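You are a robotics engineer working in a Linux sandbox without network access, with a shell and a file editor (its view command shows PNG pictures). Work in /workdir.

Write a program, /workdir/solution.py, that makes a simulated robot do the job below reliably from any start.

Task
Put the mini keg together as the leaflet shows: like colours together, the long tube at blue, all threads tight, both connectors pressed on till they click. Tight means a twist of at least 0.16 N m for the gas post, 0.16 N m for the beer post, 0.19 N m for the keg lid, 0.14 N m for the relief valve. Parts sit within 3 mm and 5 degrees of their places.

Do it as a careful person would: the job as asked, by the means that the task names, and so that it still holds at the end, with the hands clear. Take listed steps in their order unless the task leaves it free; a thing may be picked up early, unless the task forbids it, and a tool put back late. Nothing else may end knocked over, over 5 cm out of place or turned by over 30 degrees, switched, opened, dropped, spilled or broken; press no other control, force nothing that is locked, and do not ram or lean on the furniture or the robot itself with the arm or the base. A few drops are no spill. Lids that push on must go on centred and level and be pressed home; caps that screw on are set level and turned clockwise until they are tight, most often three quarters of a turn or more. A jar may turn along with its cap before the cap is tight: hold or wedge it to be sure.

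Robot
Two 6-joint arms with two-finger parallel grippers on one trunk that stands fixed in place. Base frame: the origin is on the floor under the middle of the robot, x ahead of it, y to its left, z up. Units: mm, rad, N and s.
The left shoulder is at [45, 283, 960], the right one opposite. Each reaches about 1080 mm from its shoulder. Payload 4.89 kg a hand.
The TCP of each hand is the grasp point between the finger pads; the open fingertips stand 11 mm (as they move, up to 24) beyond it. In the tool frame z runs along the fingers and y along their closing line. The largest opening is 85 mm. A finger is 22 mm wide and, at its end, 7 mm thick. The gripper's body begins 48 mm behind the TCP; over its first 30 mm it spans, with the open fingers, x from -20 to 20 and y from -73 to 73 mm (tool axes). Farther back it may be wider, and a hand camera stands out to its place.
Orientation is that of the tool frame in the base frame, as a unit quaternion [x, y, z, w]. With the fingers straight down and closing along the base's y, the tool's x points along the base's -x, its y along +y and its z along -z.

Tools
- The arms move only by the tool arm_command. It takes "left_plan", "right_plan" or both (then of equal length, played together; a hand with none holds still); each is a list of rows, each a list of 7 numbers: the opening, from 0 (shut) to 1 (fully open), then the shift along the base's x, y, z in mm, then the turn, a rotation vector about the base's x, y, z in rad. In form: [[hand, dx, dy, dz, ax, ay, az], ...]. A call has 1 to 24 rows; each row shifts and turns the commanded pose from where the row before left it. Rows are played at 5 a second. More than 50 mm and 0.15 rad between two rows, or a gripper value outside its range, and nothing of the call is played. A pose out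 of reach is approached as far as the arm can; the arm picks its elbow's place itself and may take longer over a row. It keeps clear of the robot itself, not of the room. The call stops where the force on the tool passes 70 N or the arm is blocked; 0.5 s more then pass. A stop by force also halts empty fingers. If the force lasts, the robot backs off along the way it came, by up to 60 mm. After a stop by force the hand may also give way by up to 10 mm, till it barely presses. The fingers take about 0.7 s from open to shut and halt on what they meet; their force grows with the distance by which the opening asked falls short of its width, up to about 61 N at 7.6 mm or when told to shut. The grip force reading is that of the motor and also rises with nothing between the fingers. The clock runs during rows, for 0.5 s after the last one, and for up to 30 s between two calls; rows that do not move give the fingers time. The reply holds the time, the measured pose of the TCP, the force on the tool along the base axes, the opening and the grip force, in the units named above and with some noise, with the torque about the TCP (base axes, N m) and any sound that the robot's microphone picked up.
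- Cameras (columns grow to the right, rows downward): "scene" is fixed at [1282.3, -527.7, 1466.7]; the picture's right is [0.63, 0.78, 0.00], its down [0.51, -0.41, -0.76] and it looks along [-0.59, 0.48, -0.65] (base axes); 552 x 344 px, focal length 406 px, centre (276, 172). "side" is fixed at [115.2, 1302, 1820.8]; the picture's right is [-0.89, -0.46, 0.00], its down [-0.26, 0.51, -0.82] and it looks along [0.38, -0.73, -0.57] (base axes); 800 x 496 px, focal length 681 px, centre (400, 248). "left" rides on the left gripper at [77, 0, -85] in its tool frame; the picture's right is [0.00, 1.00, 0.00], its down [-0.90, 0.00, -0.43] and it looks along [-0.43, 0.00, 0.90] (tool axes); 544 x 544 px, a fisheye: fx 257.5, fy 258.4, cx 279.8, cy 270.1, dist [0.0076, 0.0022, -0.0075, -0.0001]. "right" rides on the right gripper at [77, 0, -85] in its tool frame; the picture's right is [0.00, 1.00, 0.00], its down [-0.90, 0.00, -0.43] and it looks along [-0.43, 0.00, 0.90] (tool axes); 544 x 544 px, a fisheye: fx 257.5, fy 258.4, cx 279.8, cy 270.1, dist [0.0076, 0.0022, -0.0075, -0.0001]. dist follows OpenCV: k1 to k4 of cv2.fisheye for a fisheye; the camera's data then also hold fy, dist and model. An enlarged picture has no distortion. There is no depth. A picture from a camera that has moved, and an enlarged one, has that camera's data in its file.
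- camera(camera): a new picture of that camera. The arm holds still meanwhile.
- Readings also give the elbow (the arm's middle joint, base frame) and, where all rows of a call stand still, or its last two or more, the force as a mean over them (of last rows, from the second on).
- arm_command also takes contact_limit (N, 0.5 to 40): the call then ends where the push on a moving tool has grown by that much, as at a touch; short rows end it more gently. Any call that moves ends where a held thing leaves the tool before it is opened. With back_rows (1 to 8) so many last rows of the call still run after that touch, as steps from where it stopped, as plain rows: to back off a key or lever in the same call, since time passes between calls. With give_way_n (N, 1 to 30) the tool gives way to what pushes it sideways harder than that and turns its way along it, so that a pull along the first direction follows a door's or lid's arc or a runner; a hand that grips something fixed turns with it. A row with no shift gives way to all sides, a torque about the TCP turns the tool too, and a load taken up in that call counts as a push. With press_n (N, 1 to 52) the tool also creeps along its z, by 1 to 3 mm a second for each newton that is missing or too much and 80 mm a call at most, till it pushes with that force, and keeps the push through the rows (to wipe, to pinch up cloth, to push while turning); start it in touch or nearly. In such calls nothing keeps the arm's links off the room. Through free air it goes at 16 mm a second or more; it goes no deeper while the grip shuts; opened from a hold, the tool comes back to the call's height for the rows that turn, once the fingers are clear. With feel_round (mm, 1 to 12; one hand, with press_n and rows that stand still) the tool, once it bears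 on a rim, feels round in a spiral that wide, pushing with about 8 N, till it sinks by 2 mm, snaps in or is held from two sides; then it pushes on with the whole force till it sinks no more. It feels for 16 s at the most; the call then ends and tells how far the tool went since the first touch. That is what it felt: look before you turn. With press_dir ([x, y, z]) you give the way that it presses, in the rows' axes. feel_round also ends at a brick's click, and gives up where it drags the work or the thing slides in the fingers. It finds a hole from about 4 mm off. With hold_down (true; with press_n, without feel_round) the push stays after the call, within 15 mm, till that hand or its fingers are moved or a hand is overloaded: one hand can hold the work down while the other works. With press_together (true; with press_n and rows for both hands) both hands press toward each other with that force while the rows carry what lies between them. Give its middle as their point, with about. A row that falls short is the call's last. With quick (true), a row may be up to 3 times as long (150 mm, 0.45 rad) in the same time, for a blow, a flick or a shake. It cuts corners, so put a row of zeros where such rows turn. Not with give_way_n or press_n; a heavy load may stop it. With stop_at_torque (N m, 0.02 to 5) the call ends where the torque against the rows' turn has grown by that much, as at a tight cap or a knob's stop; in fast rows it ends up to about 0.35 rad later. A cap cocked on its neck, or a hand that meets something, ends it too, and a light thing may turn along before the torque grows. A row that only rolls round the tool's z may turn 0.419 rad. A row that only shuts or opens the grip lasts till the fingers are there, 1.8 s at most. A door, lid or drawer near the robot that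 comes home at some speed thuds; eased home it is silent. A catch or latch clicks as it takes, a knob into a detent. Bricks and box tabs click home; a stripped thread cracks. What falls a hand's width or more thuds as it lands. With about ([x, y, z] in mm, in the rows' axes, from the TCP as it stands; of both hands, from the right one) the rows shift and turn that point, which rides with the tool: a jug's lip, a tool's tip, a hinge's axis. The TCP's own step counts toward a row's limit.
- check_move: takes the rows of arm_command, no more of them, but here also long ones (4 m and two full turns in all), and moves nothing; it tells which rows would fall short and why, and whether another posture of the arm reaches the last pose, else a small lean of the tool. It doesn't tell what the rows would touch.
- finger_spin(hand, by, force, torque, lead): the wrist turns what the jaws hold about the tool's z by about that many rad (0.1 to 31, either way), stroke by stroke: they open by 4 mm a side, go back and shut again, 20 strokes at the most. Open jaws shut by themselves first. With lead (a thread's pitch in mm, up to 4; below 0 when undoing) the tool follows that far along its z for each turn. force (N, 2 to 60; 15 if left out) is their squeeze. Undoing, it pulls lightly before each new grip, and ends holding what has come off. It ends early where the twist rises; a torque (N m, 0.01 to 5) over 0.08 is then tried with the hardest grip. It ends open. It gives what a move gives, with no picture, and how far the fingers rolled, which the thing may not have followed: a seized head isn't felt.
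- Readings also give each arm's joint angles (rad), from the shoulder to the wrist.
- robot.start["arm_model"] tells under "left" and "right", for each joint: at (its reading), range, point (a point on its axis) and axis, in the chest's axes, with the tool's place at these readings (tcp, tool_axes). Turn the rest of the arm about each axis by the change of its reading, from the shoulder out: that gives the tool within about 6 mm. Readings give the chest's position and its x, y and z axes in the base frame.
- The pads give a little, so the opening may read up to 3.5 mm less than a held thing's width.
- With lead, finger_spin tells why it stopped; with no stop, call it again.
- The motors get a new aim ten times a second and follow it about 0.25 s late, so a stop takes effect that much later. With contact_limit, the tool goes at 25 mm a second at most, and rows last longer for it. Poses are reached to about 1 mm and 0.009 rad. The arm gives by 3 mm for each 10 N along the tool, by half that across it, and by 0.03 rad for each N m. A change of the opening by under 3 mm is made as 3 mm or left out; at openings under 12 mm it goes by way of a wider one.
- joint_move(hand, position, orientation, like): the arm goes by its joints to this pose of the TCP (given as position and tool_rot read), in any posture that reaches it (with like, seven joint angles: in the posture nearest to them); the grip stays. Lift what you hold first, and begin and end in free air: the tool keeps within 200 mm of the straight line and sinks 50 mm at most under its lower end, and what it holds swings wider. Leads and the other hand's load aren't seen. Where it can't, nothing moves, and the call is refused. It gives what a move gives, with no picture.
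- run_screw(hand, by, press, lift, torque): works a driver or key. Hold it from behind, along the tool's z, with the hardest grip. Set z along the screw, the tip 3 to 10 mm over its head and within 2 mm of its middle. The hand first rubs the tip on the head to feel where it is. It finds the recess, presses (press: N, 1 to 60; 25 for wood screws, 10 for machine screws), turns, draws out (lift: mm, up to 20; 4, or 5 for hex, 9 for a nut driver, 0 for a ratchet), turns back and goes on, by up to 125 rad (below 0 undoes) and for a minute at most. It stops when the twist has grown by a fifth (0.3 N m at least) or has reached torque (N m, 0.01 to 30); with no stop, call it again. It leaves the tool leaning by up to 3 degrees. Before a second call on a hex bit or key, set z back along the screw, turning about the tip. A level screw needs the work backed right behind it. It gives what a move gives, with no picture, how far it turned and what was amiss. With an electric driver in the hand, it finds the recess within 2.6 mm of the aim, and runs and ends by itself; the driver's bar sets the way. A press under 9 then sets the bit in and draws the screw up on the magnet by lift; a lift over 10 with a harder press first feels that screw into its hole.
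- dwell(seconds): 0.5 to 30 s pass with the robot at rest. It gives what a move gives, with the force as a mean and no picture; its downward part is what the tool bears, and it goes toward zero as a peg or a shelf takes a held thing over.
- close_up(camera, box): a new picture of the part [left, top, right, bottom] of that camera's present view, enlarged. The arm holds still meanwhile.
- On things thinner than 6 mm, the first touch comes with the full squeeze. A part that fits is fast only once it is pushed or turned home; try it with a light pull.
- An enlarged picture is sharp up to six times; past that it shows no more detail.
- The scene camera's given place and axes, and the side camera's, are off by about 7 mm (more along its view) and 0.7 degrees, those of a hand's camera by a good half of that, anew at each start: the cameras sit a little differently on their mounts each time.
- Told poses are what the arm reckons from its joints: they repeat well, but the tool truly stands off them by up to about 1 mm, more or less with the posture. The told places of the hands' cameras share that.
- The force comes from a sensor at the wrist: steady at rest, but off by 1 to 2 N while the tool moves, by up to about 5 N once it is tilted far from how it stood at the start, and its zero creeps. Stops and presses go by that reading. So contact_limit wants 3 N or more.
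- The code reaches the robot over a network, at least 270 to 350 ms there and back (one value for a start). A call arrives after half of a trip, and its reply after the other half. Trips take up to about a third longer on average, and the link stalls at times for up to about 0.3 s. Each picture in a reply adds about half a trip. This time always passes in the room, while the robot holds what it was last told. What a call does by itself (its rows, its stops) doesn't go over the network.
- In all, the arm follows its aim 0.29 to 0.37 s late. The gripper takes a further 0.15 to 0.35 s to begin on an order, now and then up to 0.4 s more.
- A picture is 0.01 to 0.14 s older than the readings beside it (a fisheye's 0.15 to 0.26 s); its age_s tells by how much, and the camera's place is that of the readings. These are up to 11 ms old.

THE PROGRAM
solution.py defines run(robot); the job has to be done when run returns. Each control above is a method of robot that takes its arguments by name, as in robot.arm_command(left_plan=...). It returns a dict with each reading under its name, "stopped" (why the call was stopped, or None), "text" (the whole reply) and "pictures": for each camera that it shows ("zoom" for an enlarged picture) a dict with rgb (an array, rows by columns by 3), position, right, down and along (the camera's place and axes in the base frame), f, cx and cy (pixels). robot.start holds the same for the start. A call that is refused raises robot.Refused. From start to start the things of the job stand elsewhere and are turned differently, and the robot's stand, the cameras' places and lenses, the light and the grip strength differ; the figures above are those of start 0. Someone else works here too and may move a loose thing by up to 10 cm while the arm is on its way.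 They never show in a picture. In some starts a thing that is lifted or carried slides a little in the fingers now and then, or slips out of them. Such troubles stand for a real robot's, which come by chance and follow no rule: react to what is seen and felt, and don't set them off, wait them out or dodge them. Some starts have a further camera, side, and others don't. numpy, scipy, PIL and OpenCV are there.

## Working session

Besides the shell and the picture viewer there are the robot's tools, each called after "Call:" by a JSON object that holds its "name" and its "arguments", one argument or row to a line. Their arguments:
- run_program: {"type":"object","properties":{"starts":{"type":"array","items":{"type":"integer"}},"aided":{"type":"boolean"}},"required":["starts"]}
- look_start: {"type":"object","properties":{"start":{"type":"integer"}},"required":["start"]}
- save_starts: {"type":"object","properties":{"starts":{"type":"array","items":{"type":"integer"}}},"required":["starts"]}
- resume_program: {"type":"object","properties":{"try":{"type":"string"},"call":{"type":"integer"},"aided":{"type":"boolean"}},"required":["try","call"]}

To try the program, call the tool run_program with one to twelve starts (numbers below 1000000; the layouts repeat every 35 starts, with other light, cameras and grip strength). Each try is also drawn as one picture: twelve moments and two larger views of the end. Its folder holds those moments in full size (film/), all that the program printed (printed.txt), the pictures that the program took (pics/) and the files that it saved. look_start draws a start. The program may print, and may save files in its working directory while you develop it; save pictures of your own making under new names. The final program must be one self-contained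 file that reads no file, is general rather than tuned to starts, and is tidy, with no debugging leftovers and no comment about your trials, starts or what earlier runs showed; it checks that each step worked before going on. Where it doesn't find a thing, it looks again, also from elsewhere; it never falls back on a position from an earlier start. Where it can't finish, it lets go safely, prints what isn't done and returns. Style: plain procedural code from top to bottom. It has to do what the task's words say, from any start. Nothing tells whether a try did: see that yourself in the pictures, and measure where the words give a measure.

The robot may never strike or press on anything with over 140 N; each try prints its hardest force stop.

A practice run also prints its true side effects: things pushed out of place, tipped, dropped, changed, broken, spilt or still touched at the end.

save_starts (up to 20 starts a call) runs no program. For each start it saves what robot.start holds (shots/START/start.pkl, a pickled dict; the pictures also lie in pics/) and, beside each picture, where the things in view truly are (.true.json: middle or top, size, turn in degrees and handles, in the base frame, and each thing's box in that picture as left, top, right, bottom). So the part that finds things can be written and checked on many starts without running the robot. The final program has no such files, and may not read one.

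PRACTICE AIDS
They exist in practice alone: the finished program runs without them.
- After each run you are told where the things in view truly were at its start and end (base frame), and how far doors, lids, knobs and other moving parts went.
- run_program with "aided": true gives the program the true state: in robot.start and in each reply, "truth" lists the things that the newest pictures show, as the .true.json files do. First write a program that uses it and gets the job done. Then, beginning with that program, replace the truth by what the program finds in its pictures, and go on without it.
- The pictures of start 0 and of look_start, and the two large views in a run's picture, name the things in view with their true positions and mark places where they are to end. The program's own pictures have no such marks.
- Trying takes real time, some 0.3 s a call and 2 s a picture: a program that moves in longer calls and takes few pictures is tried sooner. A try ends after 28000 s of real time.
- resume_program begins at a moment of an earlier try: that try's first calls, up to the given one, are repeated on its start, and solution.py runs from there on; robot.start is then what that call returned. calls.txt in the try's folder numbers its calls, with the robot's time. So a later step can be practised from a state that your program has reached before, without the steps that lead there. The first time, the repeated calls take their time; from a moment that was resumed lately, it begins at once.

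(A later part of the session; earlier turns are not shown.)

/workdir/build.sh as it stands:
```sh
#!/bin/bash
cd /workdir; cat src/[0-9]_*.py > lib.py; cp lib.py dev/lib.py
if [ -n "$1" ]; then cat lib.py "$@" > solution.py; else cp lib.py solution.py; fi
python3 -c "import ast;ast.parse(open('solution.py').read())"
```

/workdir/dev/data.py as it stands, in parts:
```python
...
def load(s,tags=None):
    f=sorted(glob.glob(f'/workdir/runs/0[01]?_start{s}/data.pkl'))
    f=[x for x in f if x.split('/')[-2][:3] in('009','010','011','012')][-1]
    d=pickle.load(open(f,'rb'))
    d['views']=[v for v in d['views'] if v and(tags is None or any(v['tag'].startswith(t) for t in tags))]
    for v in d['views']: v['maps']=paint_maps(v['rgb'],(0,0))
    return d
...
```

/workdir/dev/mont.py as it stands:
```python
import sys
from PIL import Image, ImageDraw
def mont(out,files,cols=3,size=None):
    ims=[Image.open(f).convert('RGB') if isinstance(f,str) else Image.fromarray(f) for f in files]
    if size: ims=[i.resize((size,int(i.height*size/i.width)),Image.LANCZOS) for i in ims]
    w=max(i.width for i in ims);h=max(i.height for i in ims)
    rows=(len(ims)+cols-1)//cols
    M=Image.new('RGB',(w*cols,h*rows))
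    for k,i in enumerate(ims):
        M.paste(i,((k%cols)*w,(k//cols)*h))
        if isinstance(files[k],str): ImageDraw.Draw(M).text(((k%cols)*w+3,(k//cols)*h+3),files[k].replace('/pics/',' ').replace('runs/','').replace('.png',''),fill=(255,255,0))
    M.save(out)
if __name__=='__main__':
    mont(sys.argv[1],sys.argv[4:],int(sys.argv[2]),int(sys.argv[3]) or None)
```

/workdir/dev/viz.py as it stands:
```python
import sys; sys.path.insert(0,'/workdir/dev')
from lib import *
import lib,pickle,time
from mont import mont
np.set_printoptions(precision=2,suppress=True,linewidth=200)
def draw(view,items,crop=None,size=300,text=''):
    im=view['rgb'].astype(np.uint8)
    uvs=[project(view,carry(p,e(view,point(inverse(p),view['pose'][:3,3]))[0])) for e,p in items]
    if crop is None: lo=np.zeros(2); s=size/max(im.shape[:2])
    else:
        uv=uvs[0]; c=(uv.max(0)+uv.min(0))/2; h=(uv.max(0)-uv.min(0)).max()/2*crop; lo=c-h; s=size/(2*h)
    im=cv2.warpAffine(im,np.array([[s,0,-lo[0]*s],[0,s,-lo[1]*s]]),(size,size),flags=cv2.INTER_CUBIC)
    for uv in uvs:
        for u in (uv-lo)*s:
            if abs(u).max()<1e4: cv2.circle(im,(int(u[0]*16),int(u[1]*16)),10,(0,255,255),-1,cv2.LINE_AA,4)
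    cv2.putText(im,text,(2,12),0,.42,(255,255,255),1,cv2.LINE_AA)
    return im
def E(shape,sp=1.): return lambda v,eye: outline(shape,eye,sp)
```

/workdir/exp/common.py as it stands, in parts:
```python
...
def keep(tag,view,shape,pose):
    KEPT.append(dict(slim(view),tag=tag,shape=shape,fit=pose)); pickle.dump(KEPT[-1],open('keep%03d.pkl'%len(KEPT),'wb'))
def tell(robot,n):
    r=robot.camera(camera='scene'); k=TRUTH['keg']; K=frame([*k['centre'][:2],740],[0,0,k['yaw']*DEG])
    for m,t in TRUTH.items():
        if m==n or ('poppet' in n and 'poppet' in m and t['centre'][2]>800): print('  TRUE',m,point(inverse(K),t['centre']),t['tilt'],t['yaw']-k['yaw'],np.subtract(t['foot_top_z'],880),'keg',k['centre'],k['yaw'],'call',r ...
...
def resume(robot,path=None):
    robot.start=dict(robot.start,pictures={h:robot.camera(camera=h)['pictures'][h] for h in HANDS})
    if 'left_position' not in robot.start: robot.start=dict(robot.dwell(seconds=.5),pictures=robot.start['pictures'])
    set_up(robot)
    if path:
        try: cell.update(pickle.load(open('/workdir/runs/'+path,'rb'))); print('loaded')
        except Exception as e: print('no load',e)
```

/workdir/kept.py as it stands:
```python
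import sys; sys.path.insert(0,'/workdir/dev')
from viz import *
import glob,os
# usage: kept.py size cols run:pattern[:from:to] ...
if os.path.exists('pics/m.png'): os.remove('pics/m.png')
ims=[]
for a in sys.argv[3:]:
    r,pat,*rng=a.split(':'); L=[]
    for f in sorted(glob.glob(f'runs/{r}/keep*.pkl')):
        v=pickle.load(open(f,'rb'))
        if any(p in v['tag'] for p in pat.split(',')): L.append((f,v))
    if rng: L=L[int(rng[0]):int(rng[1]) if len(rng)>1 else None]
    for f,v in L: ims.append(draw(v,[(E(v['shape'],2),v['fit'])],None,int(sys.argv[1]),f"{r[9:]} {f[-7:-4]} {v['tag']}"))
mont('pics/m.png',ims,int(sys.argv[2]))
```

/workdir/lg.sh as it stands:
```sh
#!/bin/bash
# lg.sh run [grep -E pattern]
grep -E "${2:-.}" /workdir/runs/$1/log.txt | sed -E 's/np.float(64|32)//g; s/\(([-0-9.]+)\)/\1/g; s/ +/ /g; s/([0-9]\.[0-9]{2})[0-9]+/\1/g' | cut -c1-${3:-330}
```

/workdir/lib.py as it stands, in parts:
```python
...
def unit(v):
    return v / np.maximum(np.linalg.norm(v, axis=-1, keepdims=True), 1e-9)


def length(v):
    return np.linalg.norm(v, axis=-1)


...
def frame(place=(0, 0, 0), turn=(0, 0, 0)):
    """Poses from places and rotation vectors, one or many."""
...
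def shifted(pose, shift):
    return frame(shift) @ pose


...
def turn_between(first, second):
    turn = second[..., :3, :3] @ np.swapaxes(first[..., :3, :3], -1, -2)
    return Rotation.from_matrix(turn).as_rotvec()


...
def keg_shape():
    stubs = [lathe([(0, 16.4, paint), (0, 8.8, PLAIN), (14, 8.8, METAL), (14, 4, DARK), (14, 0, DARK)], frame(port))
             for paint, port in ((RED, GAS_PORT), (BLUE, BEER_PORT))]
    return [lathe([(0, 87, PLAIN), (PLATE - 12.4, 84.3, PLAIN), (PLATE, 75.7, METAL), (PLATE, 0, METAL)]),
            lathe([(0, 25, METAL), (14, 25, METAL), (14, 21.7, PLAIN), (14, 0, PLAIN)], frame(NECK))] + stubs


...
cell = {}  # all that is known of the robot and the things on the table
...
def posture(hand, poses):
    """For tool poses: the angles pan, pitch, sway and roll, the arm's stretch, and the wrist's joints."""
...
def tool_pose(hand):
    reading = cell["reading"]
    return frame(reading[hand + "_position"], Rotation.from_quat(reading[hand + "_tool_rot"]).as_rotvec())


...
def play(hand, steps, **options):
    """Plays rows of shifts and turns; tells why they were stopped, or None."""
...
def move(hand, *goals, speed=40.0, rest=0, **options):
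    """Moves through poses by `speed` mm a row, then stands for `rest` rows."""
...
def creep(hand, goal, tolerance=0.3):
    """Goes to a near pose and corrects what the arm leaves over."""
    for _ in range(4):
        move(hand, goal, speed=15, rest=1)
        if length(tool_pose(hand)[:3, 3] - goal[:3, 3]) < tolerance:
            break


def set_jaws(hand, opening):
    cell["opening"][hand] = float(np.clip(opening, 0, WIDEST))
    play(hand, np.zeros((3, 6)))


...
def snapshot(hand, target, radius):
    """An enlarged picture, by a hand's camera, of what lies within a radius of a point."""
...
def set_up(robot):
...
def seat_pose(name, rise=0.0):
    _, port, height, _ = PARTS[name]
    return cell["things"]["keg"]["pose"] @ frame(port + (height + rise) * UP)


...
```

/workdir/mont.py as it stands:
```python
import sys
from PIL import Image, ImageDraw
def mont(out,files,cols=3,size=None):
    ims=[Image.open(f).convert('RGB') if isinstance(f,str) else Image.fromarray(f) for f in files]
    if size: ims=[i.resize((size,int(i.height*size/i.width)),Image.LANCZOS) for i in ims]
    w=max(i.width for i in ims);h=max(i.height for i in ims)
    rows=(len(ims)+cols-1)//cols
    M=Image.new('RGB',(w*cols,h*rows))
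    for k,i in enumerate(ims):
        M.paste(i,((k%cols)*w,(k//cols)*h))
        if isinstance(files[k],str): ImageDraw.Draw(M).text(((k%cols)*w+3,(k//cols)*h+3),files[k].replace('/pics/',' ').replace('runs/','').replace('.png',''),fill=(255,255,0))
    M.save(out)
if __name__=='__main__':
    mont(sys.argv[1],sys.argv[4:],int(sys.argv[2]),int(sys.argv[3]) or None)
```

Call:
{"name": "resume_program", "arguments": {
  "try": "012_start8",
  "call": 289,
  "aided": true
}}

```text
start 8: the program ran to its end; ended at 751 s after 98 calls; force stops 0; side effects: none; picture: runs/017_start8/film.png
truly, at the start (base frame, mm): mini keg middle [803.0, 40.0, 817.0], turned 59.0 degrees; short dip tube middle [893.0, 247.0, 770.0], turned -130.0 degrees; poppet middle [734.0, 325.0, 754.0], turned 77.0 degrees; long dip tube middle [909.0, -375.0, 819.0], turned -96.0 degrees; poppet middle [789.0, -244.0, 754.0], turned 84.0 degrees; gas post middle [917.0, 297.0, 762.0], turned -133.0 degrees; gas connector middle [676.0, 370.0, 756.0], turned -162.0 degrees; beer post middle [954.0, -252.0, 756.0], turned 50.0 degrees; beer connector middle [729.0, -252.0, 759.0], turned 56.0 degrees; keg lid middle [830.0, 266.0, 764.0], turned -26.0 degrees; relief valve middle [732.0, -345.0, 762.0], turned -83.0 degrees; gas fitting board middle [821.0, 322.0, 753.0], turned -93.0 degrees
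truly, at the end (base frame, mm): mini keg middle [806.0, 36.0, 817.0], turned 60.0 degrees; long dip tube middle [861.0, 58.0, 826.0], turned -84.0 degrees; poppet middle [861.0, 58.0, 906.0], turned 145.0 degrees; gas post middle [814.0, -21.0, 905.0], turned 132.0 degrees; gas connector middle [676.0, 370.0, 756.0], turned -162.0 degrees; beer post middle [954.0, -252.0, 756.0], turned 50.0 degrees; beer connector middle [729.0, -252.0, 759.0], turned 56.0 degrees; keg lid middle [830.0, 266.0, 764.0], turned -26.0 degrees; relief valve middle [732.0, -345.0, 762.0], turned -83.0 degrees; mini keg leaflet middle [1114.0, 55.0, 873.0], turned -82.0 degrees; beer fitting board middle [824.0, -326.0, 762.0], turned -96.0 degrees; gas fitting board middle [821.0, 322.0, 753.0], turned -93.0 degrees
```

```bash
cd /workdir; cat runs/017_start8/log.txt | sed -n 3,8p; cat runs/017_start8/calls.log | head -27 | grep -v camer| cut -c1-260; tail -4 runs/017_start8/calls.log
```

```text
  TRUE gas post [-45.49 -35.51 167.  ] 0 107.0 [ 5. 48.] keg [805.0, 36.0, 817.0] 61.0 call 7
  TRUE gas post [-45.49 -35.51 166.  ] 0 -145.0 [ 4. 47.] keg [805.0, 36.0, 817.0] 61.0 call 13
  TRUE gas post [-45.49 -35.51 166.  ] 0 -182.0 [ 4. 47.] keg [805.0, 36.0, 817.0] 61.0 call 19
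  TRUE gas post [-45.49 -35.51 166.  ] 0 -186.0 [ 4. 47.] keg [805.0, 36.0, 817.0] 61.0 call 26
  TRUE gas post [-45.49 -35.51 166.  ] 0 -195.0 [ 4. 47.] keg [805.0, 36.0, 817.0] 61.0 call 32
  TRUE gas post [-45.01 -36.38 166.  ] 0 -204.0 [ 4. 47.] keg [805.0, 36.0, 817.0] 61.0 call 38
3 624.3 arm_c r x5 o38.0 [0. 0. 0.] [-0.01 0.01 1.99] -> p[814.2 -21.4 910.6] f[0.7 -0.5 0.7] t[0.07 0.11 0.0] w38.5 j-2.20
4 626.4 arm_c r x3 o15.0 [0. 0. 0.] [0. 0. 0.] -> p[814.1 -21.7 910.7] f[0.48 -0.68 0.58] t[-0.04 0.15 0.0] w27.4 j-2.20
5 634.5 arm_c {press_n: 5 stop_at_torque: 0.08} r x24 o15.0 [0. 0. 0.] [ 0.03 -0.04 -4.4 ] -> p[814.5 -20.0 909.4] f[0.1 2.4 5.1] t[0.0 0.45 0.03] w27.4 j2.20
6 636.0 arm_c r x3 o15.0 [0. 0. 0.] [0. 0. 0.] -> p[814.5 -20.0 909.4] f[0.4 2.5 4.66] t[0.0 0.51 0.0] w27.4 j2.20
8 638.8 arm_c r x3 o38.0 [0. 0. 0.] [0. 0. 0.] -> p[814.5 -20.0 909.5] f[1.02 0.39 -0.04] t[-0.07 0.14 0.0] w38.2 j2.20
9 642.2 arm_c r x12 o38.0 [0. 0. 0.] [-0. 0.03 4.4 ] -> p[814.5 -21.5 906.5] f[0.2 -0.3 0.2] t[0.03 0.03 0.02] w38.2 j-2.20
10 644.1 arm_c r x3 o15.0 [0. 0. 0.] [0. 0. 0.] -> p[814.5 -21.2 906.8] f[0.79 0.29 0.8] t[-0.01 0.07 0.01] w25.2 j-2.20
11 651.0 arm_c {press_n: 5 stop_at_torque: 0.08} r x24 o15.0 [0. 0. 0.] [-0.03 -0.06 -4.4 ] -> p[814.2 -20.9 905.4] f[0.2 1.6 4.1] t[0.11 0.0 0.04] w25.2 j2.19
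12 652.5 arm_c r x3 o15.0 [0. 0. 0.] [0. 0. 0.] -> p[814.2 -20.9 905.4] f[0.34 1.41 4.07] t[0.04 -0.01 0.04] w25.2 j2.19
14 655.1 arm_c r x3 o38.0 [0. 0. 0.] [0. 0. 0.] -> p[814.2 -21.0 905.4] f[0.66 0.45 -0.33] t[-0.09 0.07 0.0] w38.2 j2.20
15 658.2 arm_c r x11 o38.0 [0. 0. 0.] [ 0.01 -0. 4.39] -> p[814.6 -21.4 903.2] f[-0.6 0.8 -0.4] t[-0.12 -0.09 0.01] w38.2 j-2.20
16 660.4 arm_c r x3 o15.0 [0. 0. 0.] [0. 0. 0.] -> p[814.5 -21.5 904.0] f[-0.36 -0.19 1.72] t[-0.03 0.02 0.01] w27.4 j-2.20
17 662.2 arm_c {press_n: 5 stop_at_torque: 0.08} r x24 o15.0 [0. 0. 0.] [-0.05 0.02 -4.4 ] -> p[814.3 -21.6 903.9] f[-0.5 0.9 1.6] t[-0.11 -0.22 -0.1] w27.4 j-1.56 stopped in row 5 (right hand): the torque grew by the amount asked; the commanded pose is now th
18 663.7 arm_c r x3 o15.0 [0. 0. 0.] [0. 0. 0.] -> p[814.3 -21.6 903.9] f[-0.18 0.81 0.2] t[-0.06 -0.03 -0.02] w27.4 j-1.56
20 666.1 arm_c r x3 o38.0 [0. 0. 0.] [0. 0. 0.] -> p[814.3 -21.6 903.8] f[-0.34 0.59 -0.02] t[-0.1 -0.04 0.0] w37.4 j-1.56
21 667.4 arm_c r x2 o38.0 [0. 0. 0.] [-0. 0.01 -0.57] -> p[814.3 -21.6 904.0] f[0.1 0.0 0.3] t[0.01 0.0 0.01] w37.4 j-1.00
22 669.0 arm_c r x3 o38.0 [0. 0. 0.] [0. 0. 0.] -> p[814.3 -21.6 903.9] f[0.32 0.21 0.26] t[-0.01 0.01 0.0] w37.4 j-1.00
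23 671.5 arm_c r x3 o15.0 [0. 0. 0.] [0. 0. 0.] -> p[814.3 -21.6 904.2] f[-0.06 0.01 0.56] t[0.0 -0.09 0.02] w25.9 j-1.00
24 674.0 arm_c {press_n: 20 hold_down: True} r x8 o15.0 [0. 0. 0.] [0. 0. 0.] -> p[814.3 -21.5 904.0] f[-3.83 -2.03 16.94] t[-0.05 -0.02 0.03] w25.6 j-1.00
25 675.1 arm_c r x1 o15.0 [0. 0. 0.] [-0. 0. -0.03] -> p[814.3 -21.5 904.0] f[-4.7 -2.2 20.0] t[-0.19 0.0 0.16] w25.6 j-0.98
27 676.7 arm_c r x1 o15.0 [0. 0. 0.] [ 0. 0. -0.03] -> p[814.3 -21.5 904.0] f[-4.6 -1.9 20.4] t[-0.23 0.05 0.18] w25.6 j-0.95
95 746.1 arm_c r x1 o15.0 [0. 0. 0.] [ 0. -0. -0.03] -> p[814.9 -21.9 903.9] f[1.5 -2.2 20.2] t[-0.62 0.55 0.59] w25.2 j0.76
96 747.3 arm_c r x1 o15.0 [0. 0. 0.] [ 0. -0. -0.03] -> p[814.9 -22.0 903.9] f[1.4 -1.4 18.7] t[-0.7 0.47 0.58] w25.2 j0.79
97 750.0 arm_c r x3 o38.0 [0. 0. 0.] [0. 0. 0.] -> p[814.9 -21.9 903.9] f[0.13 0.5 0.24] t[-0.07 0.02 0.0] w38.2 j0.79
98 camer {camera: scene}
```

```bash
cd /workdir && cat > exp/e2.py <<'E'
def main(robot):
    resume(robot,'012_start8/cell0282.pkl'); h='right'; Z=np.zeros(6)
    def roll(a,step,**o):
        n=int(abs(a)/step)+1
        return play(h,[np.r_[0,0,0,tool_pose(h)[:3,2]*a/n]]*n,**o)
    j=lambda:posture(h,tool_pose(h))[0][3]
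    for k in range(2):
        r=cell['reading']=robot.finger_spin(hand=h,by=25,lead=1.5); tell(robot,'gas post')
        if r['stopped']: break
    set_jaws(h,38); roll(-1-j(),.4); play(h,[Z]*3); set_jaws(h,15); play(h,[Z]*8,press_n=25,hold_down=True)
    for k in range(45):
        roll(.03,.04); r=cell['reading']
        if k%3==0: tell(robot,'gas post')
        if r.get('heard') or abs(r[h+'_wrist_torque'][2])>1.5: break
    set_jaws(h,38); tell(robot,'gas post')
    set_jaws(h,15); play(h,[Z]*8,press_n=25,hold_down=True)
    for k in range(12): roll(-.03,.04)
    set_jaws(h,38); tell(robot,'gas post')
E
./build.sh exp/common.py exp/e2.py
```

```text
(no output)
```

Call:
{"name": "resume_program", "arguments": {
  "try": "012_start8",
  "call": 289,
  "aided": true
}}

```text
start 8: the program ran to its end; ended at 807 s after 87 calls; force stops 0; side effects: none; picture: runs/018_start8/film.png
truly, at the start (base frame, mm): mini keg middle [803.0, 40.0, 817.0], turned 59.0 degrees; short dip tube middle [893.0, 247.0, 770.0], turned -130.0 degrees; poppet middle [734.0, 325.0, 754.0], turned 77.0 degrees; long dip tube middle [909.0, -375.0, 819.0], turned -96.0 degrees; poppet middle [789.0, -244.0, 754.0], turned 84.0 degrees; gas post middle [917.0, 297.0, 762.0], turned -133.0 degrees; gas connector middle [676.0, 370.0, 756.0], turned -162.0 degrees; beer post middle [954.0, -252.0, 756.0], turned 50.0 degrees; beer connector middle [729.0, -252.0, 759.0], turned 56.0 degrees; keg lid middle [830.0, 266.0, 764.0], turned -26.0 degrees; relief valve middle [732.0, -345.0, 762.0], turned -83.0 degrees; gas fitting board middle [821.0, 322.0, 753.0], turned -93.0 degrees
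truly, at the end (base frame, mm): mini keg middle [808.0, 37.0, 817.0], turned 59.0 degrees; poppet middle [863.0, 57.0, 906.0], turned 144.0 degrees; gas post middle [814.0, -21.0, 904.0], turned 78.0 degrees; gas connector middle [676.0, 370.0, 756.0], turned -162.0 degrees; beer post middle [954.0, -252.0, 756.0], turned 50.0 degrees; beer connector middle [729.0, -252.0, 759.0], turned 56.0 degrees; keg lid middle [830.0, 266.0, 764.0], turned -26.0 degrees; relief valve middle [732.0, -345.0, 762.0], turned -83.0 degrees; mini keg leaflet middle [1114.0, 55.0, 873.0], turned -82.0 degrees; beer fitting board middle [824.0, -326.0, 762.0], turned -96.0 degrees; gas fitting board middle [821.0, 322.0, 753.0], turned -93.0 degrees
```

```bash
cd /workdir; cat runs/018_start8/log.txt | awk '{print $7,$8,$9,$10,$11,$12,$(NF-2),$NF}' | tr '\n' ';'; echo; cat runs/018_start8/calls.log | head -10 | grep -v camer| cut -c1-300; tail -n +11 runs/018_start8/calls.log | grep -v camer | sed -E 's/.*p\[[^ ]+ [^ ]+ ([^ ]+)\] f\[[^ ]+ [^ ]+ ([^ ]+)\] t\[[^ ]+ [^ ]+ ([^ ]+)\] (.*)/\1 \2 \3 \4/' | tr '\n' ';'
```

```text
3 714.8 finge {hand: right by: 25 lead: 1.5} -> p[813.4 -21.1 905.6] f[-0.5 0.19 0.11] t[-0.01 -0.12 0.01] w38.5 j-0.14 fingers rolled: 18.902 | strokes: 10 | stopped: it turns too hard or the strokes slip at about 0.63 N m
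5 716.8 arm_c r x3 o38.0 [0. 0. 0.] [0. 0. 0.] -> p[813.4 -21.1 905.6] f[-0.54 0.21 0.09] t[-0.03 -0.04 0.01] w38.5 j-0.14
6 718.3 arm_c r x3 o38.0 [0. 0. 0.] [0. 0. 0.86] -> p[813.3 -21.2 905.4] f[-0.8 0.9 0.1] t[-0.13 -0.11 0.0] w38.5 j-1.00
7 719.8 arm_c r x3 o38.0 [0. 0. 0.] [0. 0. 0.] -> p[813.3 -21.2 905.4] f[-0.62 1.02 0.28] t[-0.17 -0.06 0.01] w38.5 j-0.99
8 721.9 arm_c r x3 o15.0 [0. 0. 0.] [0. 0. 0.] -> p[813.0 -21.1 905.4] f[-1.37 0.97 0.19] t[-0.13 0.0 0.04] w25.9 j-0.99
9 724.5 arm_c {press_n: 25 hold_down: True} r x8 o15.0 [0. 0. 0.] [0. 0. 0.] -> p[812.9 -21.2 905.3] f[-4.42 -0.82 20.29] t[-0.07 0.12 0.23] w25.9 j-1.00
10 725.6 arm_c r x1 o15.0 [0. 0. 0.] [ 0. -0. -0.03] -> p[813.0 -21.1 905.0] f[-5.5 -1.3 24.7] t[-0.19 0.21 0.57] w26.3 j-0.99
904.3 23.2 0.54 w26.3 j-0.95;903.8 22.5 0.54 w26.6 j-0.92;903.7 24.5 0.77 w26.6 j-0.90;903.7 24.0 0.85 w26.6 j-0.87;903.7 24.5 0.97 w27.4 j-0.84;903.7 22.4 0.63 w27.4 j-0.81;903.7 24.5 0.79 w27.4 j-0.78;903.7 21.6 0.62 w27.4 j-0.75;903.8 24.8 0.98 w27.4 j-0.72;903.8 22.2 0.56 w27.4 j-0.68;903.8 24.0 0.53 w27.4 j-0.65;903.8 25.2 0.78 w27.4 j-0.62;903.8 25.2 0.47 w27.4 j-0.59;903.8 23.1 0.3 w27.4 j-0.56;903.8 20.7 0.23 w26.6 j-0.53;903.8 21.5 0.3 w26.6 j-0.50;903.9 23.1 0.27 w26.3 j-0.47;903.9 25.6 0.47 w26.3 j-0.43;903.9 23.0 0.13 w25.9 j-0.41;903.9 19.6 0.0 w25.6 j-0.36;903.9 22.4 0.49 w25.6 j-0.35;903.9 21.9 0.63 w25.6 j-0.33;903.9 23.3 0.77 w25.2 j-0.30;903.9 22.8 1.09 w25.6 j-0.28;903.9 23.4 1.21 w25.6 j-0.26;903.9 22.0 0.78 w25.9 j-0.21;903.9 24.6 0.93 w26.3 j-0.18;903.7 22.3 0.79 w26.3 j-0.15;903.7 23.9 0.6 w26.6 j-0.12;903.6 23.1 0.75 w26.6 j-0.09;903.7 24.4 0.55 w26.6 j-0.06;903.8 21.8 0.59 w27.4 j-0.03;903.8 21.6 0.54 w27.4 j0.00;903.8 21.8 0.51 w27.4 j0.04;903.8 21.7 0.38 w27.4 j0.07;903.7 21.0 0.56 w27.4 j0.10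;903.8 20.6 0.51 w27.4 j0.13;903.8 21.3 0.36 w27.4 j0.15;903.7 24.0 0.53 w27.4 j0.19;903.7 20.9 0.26 w27.4 j0.22;903.8 22.7 0.39 w27.4 j0.25;903.8 21.8 0.3 w26.6 j0.28;903.8 21.0 0.18 w26.6 j0.32;903.8 19.8 0.23 w26.6 j0.35;903.9 -0.66 0.0 w38.5 j0.35;903.9 -0.6 -0.03 w26.6 j0.35;903.8 20.7 -0.11 w26.6 j0.35;903.8 26.8 -0.31 w26.6 j0.34;903.8 25.1 -0.34 w26.6 j0.30;903.8 26.4 -0.31 w26.6 j0.28;903.8 25.9 -0.31 w26.6 j0.24;903.8 25.9 -0.31 w26.6 j0.21;903.8 26.2 -0.35 w26.6 j0.19;903.8 26.9 -0.34 w26.6 j0.16;903.8 25.9 -0.24 w26.6 j0.13;903.8 25.2 -0.33 w26.3 j0.10;903.8 27.0 -0.18 w26.3 j0.06;903.8 27.9 -0.28 w26.3 j0.03;903.8 26.8 -0.26 w26.3 j0.00;903.8 0.52 0.0 w38.5 j-0.00;awk: cmd. line:1: (FILENAME=- FNR=1) fatal: attempt to access field -1
```

```bash
cd /workdir && cat runs/018_start8/log.txt | cut -c17-120
```

```text
[-45.49 -35.51 163.  ] 0 -2.0 [ 2. 45.] keg [804.0, 36.0, 817.0] 61.0 call 4
[-45.49 -35.51 163.  ] 0 -2.0 [ 2. 45.] keg [804.0, 36.0, 817.0] 61.0 call 11
[-45.49 -35.51 163.  ] 0 -2.0 [ 2. 45.] keg [804.0, 36.0, 817.0] 61.0 call 15
[-45.49 -35.51 163.  ] 0 -2.0 [ 2. 45.] keg [804.0, 36.0, 817.0] 61.0 call 19
[-45.49 -35.51 164.  ] 0 -2.0 [ 2. 45.] keg [804.0, 36.0, 817.0] 61.0 call 23
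[-45.49 -35.51 163.  ] 0 -2.0 [ 2. 45.] keg [804.0, 36.0, 817.0] 61.0 call 27
[-46.36 -35.99 163.  ] 0 -2.0 [ 2. 45.] keg [804.0, 37.0, 817.0] 61.0 call 31
[-46.85 -35.12 163.  ] 0 -2.0 [ 2. 45.] keg [805.0, 37.0, 817.0] 61.0 call 35
[-46.85 -35.12 163.  ] 0 -2.0 [ 2. 45.] keg [805.0, 37.0, 817.0] 61.0 call 39
[-46.85 -35.12 163.  ] 0 -2.0 [ 2. 45.] keg [805.0, 37.0, 817.0] 61.0 call 43
[-46.23 -35.93 163.  ] 0 -2.0 [ 2. 45.] keg [806.0, 37.0, 817.0] 60.0 call 47
[-46.23 -35.93 163.  ] 0 -2.0 [ 2. 45.] keg [806.0, 37.0, 817.0] 60.0 call 51
[-46.11 -35.87 164.  ] 0 -2.0 [ 2. 45.] keg [807.0, 37.0, 817.0] 59.0 call 55
[-46.11 -35.87 163.  ] 0 -2.0 [ 2. 45.] keg [807.0, 37.0, 817.0] 59.0 call 59
[-46.11 -35.87 164.  ] 0 -2.0 [ 2. 45.] keg [807.0, 37.0, 817.0] 59.0 call 63
[-46.01 -35.82 163.  ] 0 -1.0 [ 2. 45.] keg [808.0, 37.0, 817.0] 58.0 call 67
[-46.01 -35.82 163.  ] 0 -1.0 [ 2. 45.] keg [808.0, 37.0, 817.0] 58.0 call 71
[-46.63 -35.02 164.  ] 0 19.0 [ 2. 45.] keg [808.0, 37.0, 817.0] 59.0 call 87
```

```bash
cd /workdir && cat > exp/e3.py <<'E'
def main(robot):
    resume(robot,'012_start0/cell0113.pkl'); h='right'; Z=np.zeros(6); cell['opening'][h]=0
    F=lambda:np.array(cell['reading'][h+'_wrist_force'])
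    t0=tool_pose(h)
    for dx,dy in [(0,0),(1,0),(-1,0),(0,1),(0,-1)]:
        creep(h,shifted(t0,(dx,dy,0))); play(h,[Z]*3); f0=F(); print('at',dx,dy,tool_pose(h)[:3,3]-t0[:3,3],f0)
        for k in range(12):
            play(h,[(0,0,-1,0,0,0),Z,Z]); print('  ',tool_pose(h)[:3,3]-t0[:3,3],F()-f0)
            if length(F()-f0)>7: break
        tell(robot,'long tube')
        v=snapshot(h,seat_pose('long tube',138)[:3,3],20); keep('probe',v,keg_shape(),cell['things']['keg']['pose'])
        move(h,shifted(t0,(dx,dy,1)),speed=3)
E
./build.sh exp/common.py exp/e3.py; ls runs/012_start0 | grep cell
```

```text
cell0079.pkl
cell0113.pkl
```

Call:
{"name": "resume_program", "arguments": {
  "try": "012_start0",
  "call": 133,
  "aided": true
}}

```text
start 0: the program ran to its end; ended at 413 s after 83 calls; force stops 0; side effects: wj beer tube is still touched; picture: runs/019_start0/film.png
truly, at the start (base frame, mm): mini keg middle [779.0, 29.0, 817.0], turned 40.0 degrees; short dip tube middle [917.0, 303.0, 770.0], turned 114.0 degrees; poppet middle [632.0, 366.0, 745.0], turned -21.0 degrees; long dip tube middle [867.0, -308.0, 819.0], turned -91.0 degrees; poppet middle [821.0, -223.0, 754.0], turned 96.0 degrees; gas post middle [945.0, 352.0, 753.0], turned -22.0 degrees; gas connector middle [667.0, 299.0, 759.0], turned -128.0 degrees; beer post middle [650.0, -161.0, 753.0], turned 114.0 degrees; beer connector middle [666.0, -358.0, 756.0], turned -118.0 degrees; keg lid middle [779.0, 240.0, 764.0], turned -52.0 degrees; relief valve middle [957.0, -271.0, 753.0], turned -53.0 degrees; gas fitting board middle [793.0, 295.0, 753.0], turned -86.0 degrees; beer fitting board middle [778.0, -266.0, 762.0], turned -91.0 degrees
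truly, at the end (base frame, mm): mini keg middle [779.0, 29.0, 817.0], turned 40.0 degrees; short dip tube middle [766.0, -28.0, 875.0], turned 71.0 degrees; poppet middle [632.0, 366.0, 745.0], turned -21.0 degrees; long dip tube middle [839.0, 29.0, 965.0], turned 146.0 degrees; poppet middle [821.0, -223.0, 754.0], turned 96.0 degrees; gas post middle [945.0, 352.0, 753.0], turned -22.0 degrees; gas connector middle [667.0, 299.0, 759.0], turned -128.0 degrees; beer post middle [650.0, -161.0, 753.0], turned 114.0 degrees; beer connector middle [666.0, -358.0, 756.0], turned -118.0 degrees; keg lid middle [779.0, 240.0, 764.0], turned -52.0 degrees; relief valve middle [957.0, -271.0, 753.0], turned -53.0 degrees; mini keg leaflet middle [1109.0, 36.0, 873.0], turned -85.0 degrees; gas fitting board middle [793.0, 295.0, 753.0], turned -86.0 degrees; beer fitting board middle [778.0, -266.0, 762.0], turned -91.0 degrees
truly, parts that move: kitchen scale tare button slides from 0 (shut) to 2 (open) mm: -0 at the start, -0 to -0 on the way, -0 at the end; pizza box lid turns from 90 (shut) to 0 (open) degrees: 0 at the start, 0 to 0 on the way, 0 at the end
```

```bash
cd /workdir; ./lg.sh 019_start0; rm -f pics/m.png; python3 kept.py 300 5 019_start0:probe
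```

```text
loaded
at 0 0 [ 0. -0.1 0.1] [-0.1 -1.2 -3.8]
 [ 0.2 0. -0.9] [-0.1 0.3 -0.3]
 [ 0.3 0.1 -2.1] [-0.3 -0.1 0.1]
 [ 0.3 0. -2.9] [0.1 0.1 0.2]
 [ 0.2 -0.1 -3.7] [-0.1 0.1 0.9]
 [ 0. 0. -3.7] [-0.3 0. 2.9]
 [-0.3 0. -3.8] [-0.1 0. 4.7]
 [-0.2 -0.2 -3.7] [-0.7 0.8 6.3]
 [-0.5 -0.2 -3.8] [0.2 1. 8.3]
 TRUE long tube [ 45.84 -37.16 224. ] 1 108.0 [ 14. 155.] keg [779.0, 29.0, 817.0] 40.0 call 13
at 1 0 [ 1.1 0. -0.1] [ 0. -0.8 -3.9]
 [ 0.8 -0.2 -0.8] [ 0.1 -0.3 0.2]
 [ 1. -0.1 -2.1] [0.2 0. 0.1]
 [ 0.9 -0.4 -3. ] [ 0. -0.3 0.3]
 [ 0.8 -0.3 -3.5] [ 0.1 -0.7 1.8]
 [ 0.6 -0.3 -3.5] [-0.1 -0.5 3.4]
 [ 0.2 0. -3.5] [ 0. -0.6 4.6]
 [ 0.4 -0.2 -3.5] [-0.9 0.2 6.6]
 [-0.1 -0.1 -3.6] [-0.5 0. 7.9]
 TRUE long tube [ 46.48 -36.39 224. ] 1 108.0 [ 14. 155.] keg [779.0, 29.0, 817.0] 40.0 call 29
at -1 0 [-1.5 -0.1 -0.6] [ 0.4 -1.2 -3.8]
 [-1.4 -0.2 -1.6] [-0.2 -0.1 -0.2]
 [-1.3 -0.4 -2.4] [-0.2 0.4 0.4]
 [-1.3 -0.3 -2.3] [-0.1 -0.1 0.3]
 [-1.2 -0.3 -4.2] [-0.2 0.3 0.5]
 [-1.3 -0.2 -5.4] [0.1 0.4 0.1]
 [-1.4 -0.1 -6.4] [-0.1 0.3 0.2]
 [-1.2 -0.2 -7.5] [-0.3 0.2 0.4]
 [-1.3 -0.2 -8.6] [-0.3 0.3 0.4]
 [-1.3 -0.2 -8.5] [-0.4 0.4 0.6]
 [ -1.3 -0.2 -10.5] [-0.2 0.1 0.4]
 [ -1.1 -0.4 -11.7] [-0.7 0.4 0.3]
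 [ -1.4 -0.4 -12.6] [-0.5 0.1 0.1]
 TRUE long tube [ 44.31 -35.87 216. ] 1 107.0 [ 5. 146.] keg [779.0, 29.0, 817.0] 40.0 call 49
at 0 1 [-0.2 0.7 -0.2] [ 0. -1. -4.]
 [-0.2 0.9 -1.4] [-0.2 -0.1 -0.1]
 [-0.3 0.7 -2.3] [ 0. -0.2 0.5]
 [-0.3 0.7 -2.3] [ 0.3 -0.1 0.1]
 [-0.3 0.6 -3.7] [-0.1 -0.1 0.7]
 [-0.4 0.2 -3.7] [ 0.3 -0.9 3.5]
 [-0.3 0.4 -3.7] [-0.1 -0.7 4.6]
 [-0.7 0.4 -3.7] [-0.2 -0.8 6.6]
 [-0.6 0.4 -3.7] [-0.7 0. 8.6]
 TRUE long tube [ 46.48 -36.39 224. ] 1 107.0 [ 14. 155.] keg [779.0, 29.0, 817.0] 40.0 call 65
at 0 -1 [-0.1 0. 0. ] [-0.2 -1.3 -3.7]
 [ 0. 0. -1.1] [0.3 0.1 0.4]
 [ 0.1 -0.1 -2.3] [0.3 0.1 0.1]
 [ 0. -0.1 -3.2] [ 0.2 0.1 -0.1]
 [-0.2 0. -3.7] [0. 0.1 1.7]
 [-0.3 -0.1 -3.9] [-0.1 0.1 3.2]
 [-0.5 -0.2 -3.9] [0.2 0.2 4.4]
 [-0.8 0. -4. ] [0.3 1.2 6.2]
 [-0.6 -0.1 -3.9] [-0.8 0.9 7.8]
 TRUE long tube [ 45.84 -37.16 224. ] 1 106.0 [ 14. 155.] keg [779.0, 29.0, 817.0] 40.0 call 81
```

View /workdir/pics/m.png

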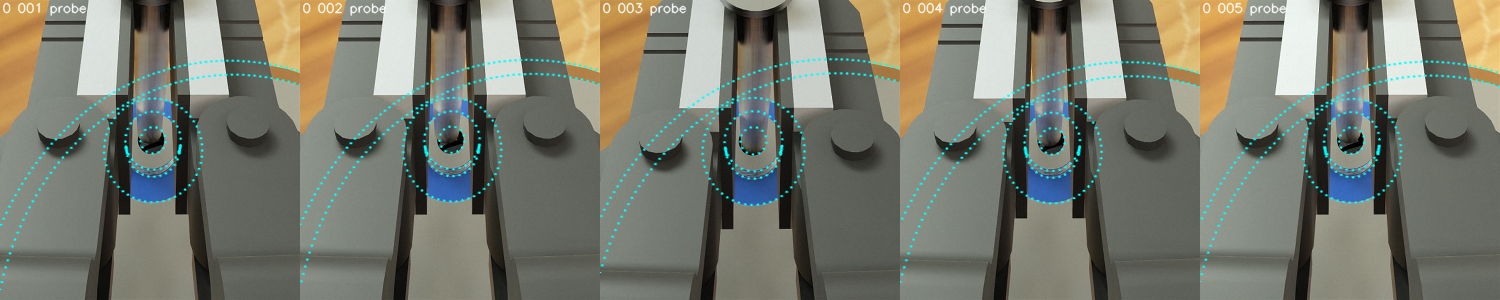

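```bash
cd /workdir; cat kept.py; cat dev/viz.py; python3 - <<'E'
import pickle,cv2,numpy as np
ims=[]
for f in ['019_start0/keep001','019_start0/keep003']:
    v=pickle.load(open(f'runs/{f}.pkl','rb')); a=v['rgb']; print(a.shape,v['focal'])
    c=a.shape[0]//2
    ims.append(cv2.resize(a[c-90:c+50,c-70:c+70],(560,560),interpolation=cv2.INTER_CUBIC))
cv2.imwrite('pics/m2.png',np.hstack(ims)[...,::-1])
E
```

```text
import sys; sys.path.insert(0,'/workdir/dev')
from viz import *
import glob,os
# usage: kept.py size cols run:pattern[:from:to] ...
if os.path.exists('pics/m.png'): os.remove('pics/m.png')
ims=[]
for a in sys.argv[3:]:
    r,pat,*rng=a.split(':'); L=[]
    for f in sorted(glob.glob(f'runs/{r}/keep*.pkl')):
        v=pickle.load(open(f,'rb'))
        if any(p in v['tag'] for p in pat.split(',')): L.append((f,v))
    if rng: L=L[int(rng[0]):int(rng[1]) if len(rng)>1 else None]
    for f,v in L: ims.append(draw(v,[(E(v['shape'],2),v['fit'])],None,int(sys.argv[1]),f"{r[9:]} {f[-7:-4]} {v['tag']}"))
mont('pics/m.png',ims,int(sys.argv[2]))
import sys; sys.path.insert(0,'/workdir/dev')
from lib import *
import lib,pickle,time
from mont import mont
np.set_printoptions(precision=2,suppress=True,linewidth=200)
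def draw(view,items,crop=None,size=300,text=''):
    im=view['rgb'].astype(np.uint8)
    uvs=[project(view,carry(p,e(view,point(inverse(p),view['pose'][:3,3]))[0])) for e,p in items]
    if crop is None: lo=np.zeros(2); s=size/max(im.shape[:2])
    else:
        uv=uvs[0]; c=(uv.max(0)+uv.min(0))/2; h=(uv.max(0)-uv.min(0)).max()/2*crop; lo=c-h; s=size/(2*h)
    im=cv2.warpAffine(im,np.array([[s,0,-lo[0]*s],[0,s,-lo[1]*s]]),(size,size),flags=cv2.INTER_CUBIC)
    for uv in uvs:
        for u in (uv-lo)*s:
            if abs(u).max()<1e4: cv2.circle(im,(int(u[0]*16),int(u[1]*16)),10,(0,255,255),-1,cv2.LINE_AA,4)
    cv2.putText(im,text,(2,12),0,.42,(255,255,255),1,cv2.LINE_AA)
    return im
def E(shape,sp=1.): return lambda v,eye: outline(shape,eye,sp)
(544, 544, 3) [1318.1 1318.1]
(544, 544, 3) [1332.8 1332.8]
```

View /workdir/pics/m2.png

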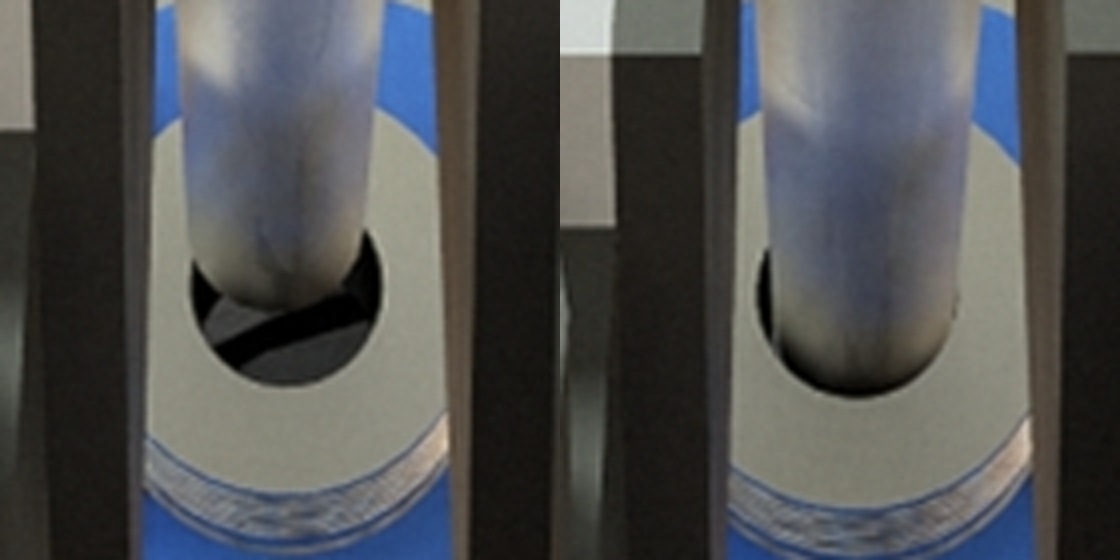

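```bash
cd /workdir && cat > exp/e4.py <<'E'
def main(robot):
    set_up(robot); h='right'; Z=np.zeros(6); rng=np.random.default_rng(0)
    C=[tool_pose(h)]
    def go(tag,rows,**o):
        for r in rows:
            r=np.array(r,float); c=C[0].copy(); c[:3,3]+=r[:3]; c[:3,:3]=frame(turn=r[3:])[:3,:3]@c[:3,:3]; C[0]=c
        play(h,rows,**o); t=tool_pose(h); print(tag,np.sum(rows,axis=0)[:3].round(1),'err',t[:3,3]-C[0][:3,3],(turn_between(C[0],t)*1000).round(1))
    go('far',[(25,20,0,0,-.1,0)]*9+[Z]*2)
    print(cell['reading'][h+'_tool_rot'])
    for size in (.4,.8,1.5,2.5,5,12):
        for k in range(5): go('one %s'%size,[np.r_[size*unit(rng.normal(size=3)),0,0,0],Z])
    for k in range(6):
        d=np.r_[.6*unit(rng.normal(size=2)),0,0,0,0]
        go('bob',[d+(0,0,3,0,0,0),(0,0,-3,0,0,0),Z])
    for k in range(4):
        d=np.r_[.6*unit(rng.normal(size=2)),0,0,0,0]
        go('up',[d+(0,0,6,0,0,0)]); go('slow',[(0,0,-1,0,0,0)]*6,contact_limit=4)
    for size in (.003,.006,.012):
        for k in range(3): go('turn %s'%size,[np.r_[0,0,0,size*unit(rng.normal(size=3))],Z])
    for k in range(3): go('turn+',[np.r_[0,0,4,.004*unit(rng.normal(size=3))],Z])
E
./build.sh exp/common.py exp/e4.py
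```

```text
(no output)
```

Call:
{"name": "run_program", "arguments": {
  "starts": [0],
  "aided": true
}}

```text
start 0: the program ran to its end; ended at 86 s after 57 calls; force stops 0; side effects: none; picture: runs/020_start0/film.png
truly, at the start (base frame, mm): mini keg middle [779.0, 29.0, 817.0], turned 40.0 degrees; short dip tube middle [917.0, 303.0, 770.0], turned 114.0 degrees; poppet middle [632.0, 366.0, 745.0], turned -21.0 degrees; long dip tube middle [867.0, -308.0, 819.0], turned -91.0 degrees; poppet middle [821.0, -223.0, 754.0], turned 96.0 degrees; gas post middle [945.0, 352.0, 753.0], turned -22.0 degrees; gas connector middle [667.0, 299.0, 759.0], turned -128.0 degrees; beer post middle [650.0, -161.0, 753.0], turned 114.0 degrees; beer connector middle [666.0, -358.0, 756.0], turned -118.0 degrees; keg lid middle [779.0, 240.0, 764.0], turned -52.0 degrees; relief valve middle [957.0, -271.0, 753.0], turned -53.0 degrees; gas fitting board middle [793.0, 295.0, 753.0], turned -86.0 degrees; beer fitting board middle [778.0, -266.0, 762.0], turned -91.0 degrees
truly, at the end (base frame, mm): mini keg middle [779.0, 29.0, 817.0], turned 40.0 degrees; short dip tube middle [917.0, 303.0, 770.0], turned 114.0 degrees; poppet middle [632.0, 366.0, 745.0], turned -21.0 degrees; long dip tube middle [867.0, -308.0, 819.0], turned -91.0 degrees; poppet middle [821.0, -223.0, 754.0], turned 96.0 degrees; gas post middle [945.0, 352.0, 753.0], turned -22.0 degrees; gas connector middle [667.0, 299.0, 759.0], turned -128.0 degrees; beer post middle [650.0, -161.0, 753.0], turned 114.0 degrees; beer connector middle [666.0, -358.0, 756.0], turned -118.0 degrees; keg lid middle [779.0, 240.0, 764.0], turned -52.0 degrees; relief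 valve middle [957.0, -271.0, 753.0], turned -53.0 degrees; gas fitting board middle [793.0, 295.0, 753.0], turned -86.0 degrees; beer fitting board middle [778.0, -266.0, 762.0], turned -91.0 degrees
```

```bash
cd /workdir; ./lg.sh 020_start0
```

```text
far [225. 180. 0.] err [-0.4 -0.1 -0.2] [3.6 0.2 1.7]
[0.0, 0.90, 0.00, 0.43]
one 0.4 [ 0.1 -0.1 0.4] err [-0.48 -0.12 -0.28] [3.6 0.2 1.7]
one 0.4 [ 0.1 -0.3 0.2] err [-0.54 0.21 -0.51] [3.6 0.2 1.7]
one 0.4 [ 0.3 0.2 -0.2] err [-0.24 -0.51 -0.75] [3.6 0.2 1.7]
one 0.4 [-0.4 -0.2 0. ] err [ 0.12 -0.33 -0.66] [3.6 0.2 1.7]
one 0.4 [-0.4 -0. -0.2] err [-0.53 0.2 -0.27] [3.6 0.2 1.7]
one 0.8 [-0.6 -0.5 -0.3] err [-0.22 -0.15 -0.11] [3.6 0.2 1.7]
one 0.8 [ 0.3 0.7 -0.1] err [-0.01 0.01 -0.02] [3.6 0.2 1.7]
one 0.8 [ 0.7 -0.3 0.2] err [-0.11 -0.25 -0.3 ] [3.6 0.2 1.7]
one 0.8 [ 0.6 0.1 -0.5] err [-0.53 -0.51 -0.59] [3.6 0.2 1.7]
one 0.8 [-0.7 -0.3 0.2] err [ 0.17 -0.06 -0.76] [3.6 0.2 1.7]
one 1.5 [-1.5 -0.3 -0.2] err [-0.08 0.34 -0.53] [3.6 0.2 1.7]
one 1.5 [1.2 0.5 0.8] err [-0.37 0.47 -0.51] [3.6 0.2 1.7]
one 1.5 [-1. -0.2 1.1] err [-0.21 0.06 -0.45] [3.6 0.2 1.7]
one 1.5 [ 0.9 -0.8 0.9] err [-0.42 0.12 -0.37] [3.6 0.2 1.7]
one 1.5 [1.3 0.7 0.3] err [-0.3 -0.42 -0.52] [3.6 0.2 1.7]
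one 2.5 [-0.3 1.5 2. ] err [-0.08 -0.6 -0.51] [3.6 0.2 1.7]
one 2.5 [2. 1.5 0.4] err [-0.07 0.34 0.09] [3.6 0.2 1.7]
one 2.5 [-2.2 -0. 1.2] err [-0.58 -0.05 -0. ] [3.6 0.2 1.7]
one 2.5 [-2.3 0.7 0.8] err [-0.3 -0.35 -0.06] [3.6 0.2 1.7]
one 2.5 [ 1.1 -1.9 -1.1] err [0.16 0.39 0.32] [3.6 0.2 1.7]
one 5 [-1. -2.7 4.1] err [-0.52 0.12 -0.04] [3.6 0.2 1.7]
one 5 [-3.8 2.5 -2. ] err [-0.4 -0.51 -0.35] [3.6 0.2 1.7]
one 5 [3.7 3.1 1.5] err [-0.07 0.23 -0.21] [3.6 0.2 1.7]
one 5 [-4.8 0.1 1.5] err [-0.1 -0.08 -0.09] [3.6 0.2 1.7]
one 5 [ 2.3 -1.4 4.2] err [-0.61 -0.06 0.11] [3.6 0.2 1.7]
one 12 [-9.1 -4.5 6.4] err [-0.54 -0.22 -0.51] [3.6 0.2 1.7]
one 12 [ 0.3 11.9 1.1] err [-0.64 -0.56 -0.54] [3.6 0.2 1.7]
one 12 [-5.8 -3.4 -9.9] err [-0.27 -0.02 0.41] [3.6 0.2 1.7]
one 12 [-10. 4.9 4.5] err [-0.2 0.16 -0.23] [3.6 0.2 1.7]
one 12 [ 6.9 -4. 9. ] err [-0.98 0.47 0.5 ] [3.6 0.2 1.7]
bob [-0.1 0.6 0. ] err [-0.88 -0.12 -0. ] [3.6 0.2 1.7]
bob [-0.3 -0.5 0. ] err [-0.37 0.4 -0.2 ] [3.6 0.2 1.7]
bob [0.1 0.6 0. ] err [-0.51 -0.18 -0.3 ] [3.6 0.2 1.7]
bob [ 0.2 -0.6 0. ] err [-0.77 0.49 -0.2 ] [3.6 0.2 1.7]
bob [-0.4 -0.4 0. ] err [-0.46 0.93 -0.2 ] [3.6 0.2 1.7]
bob [0.3 0.5 0. ] err [-0.73 0.39 -0.3 ] [3.6 0.2 1.7]
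up [-0.1 -0.6 6. ] err [ 0.06 0.09 -0.2 ] [3.6 0.2 1.7]
slow [ 0 0 -6] err [ 0.16 0.29 -0.4 ] [3.6 0.2 1.7]
up [ 0.3 -0.5 6. ] err [-0.78 -0.02 0.2 ] [3.6 0.2 1.7]
slow [ 0 0 -6] err [-0.78 -0.22 0.1 ] [3.6 0.2 1.7]
up [-0.5 0.4 6. ] err [-1.02 0.49 0.2 ] [3.6 0.2 1.7]
slow [ 0 0 -6] err [-0.32 -0.11 -0. ] [3.6 0.2 1.7]
up [-0.6 0.1 6. ] err [-0.73 0.39 -0.1 ] [3.6 0.2 1.7]
slow [ 0 0 -6] err [-0.53 0.49 -0.4 ] [3.6 0.2 1.7]
turn 0.00 [0. 0. 0.] err [-0.53 0.49 -0.2 ] [ 6.5 -0.3 2.1]
turn 0.00 [0. 0. 0.] err [-0.53 0.49 -0.2 ] [ 6. -2.3 4.3]
turn 0.00 [0. 0. 0.] err [-0.53 0.49 -0.2 ] [ 3.6 -3.5 2.9]
turn 0.00 [0. 0. 0.] err [-0.53 0.49 -0.2 ] [-0.7 -6.4 -0.2]
turn 0.00 [0. 0. 0.] err [-0.53 0.49 -0.2 ] [-1. -0.4 0.3]
turn 0.00 [0. 0. 0.] err [-0.53 0.49 -0.2 ] [ 1.8 4.8 -0.6]
turn 0.01 [0. 0. 0.] err [-0.53 0.49 -0.2 ] [-0.2 3.7 -2.4]
turn 0.01 [0. 0. 0.] err [-0.63 0.39 -0.2 ] [-3.2 2.4 1.4]
turn 0.01 [0. 0. 0.] err [-0.63 0.39 -0.1 ] [3.2 2.4 1.5]
turn+ [0. 0. 4.] err [-0.43 0.59 0.4 ] [ 1.6 5.7 -0.1]
turn+ [0. 0. 4.] err [-0.83 0.49 0.2 ] [-0.5 3.1 -2.4]
turn+ [0. 0. 4.] err [-0.63 0.39 0.1 ] [-3. 1. -0.]
```

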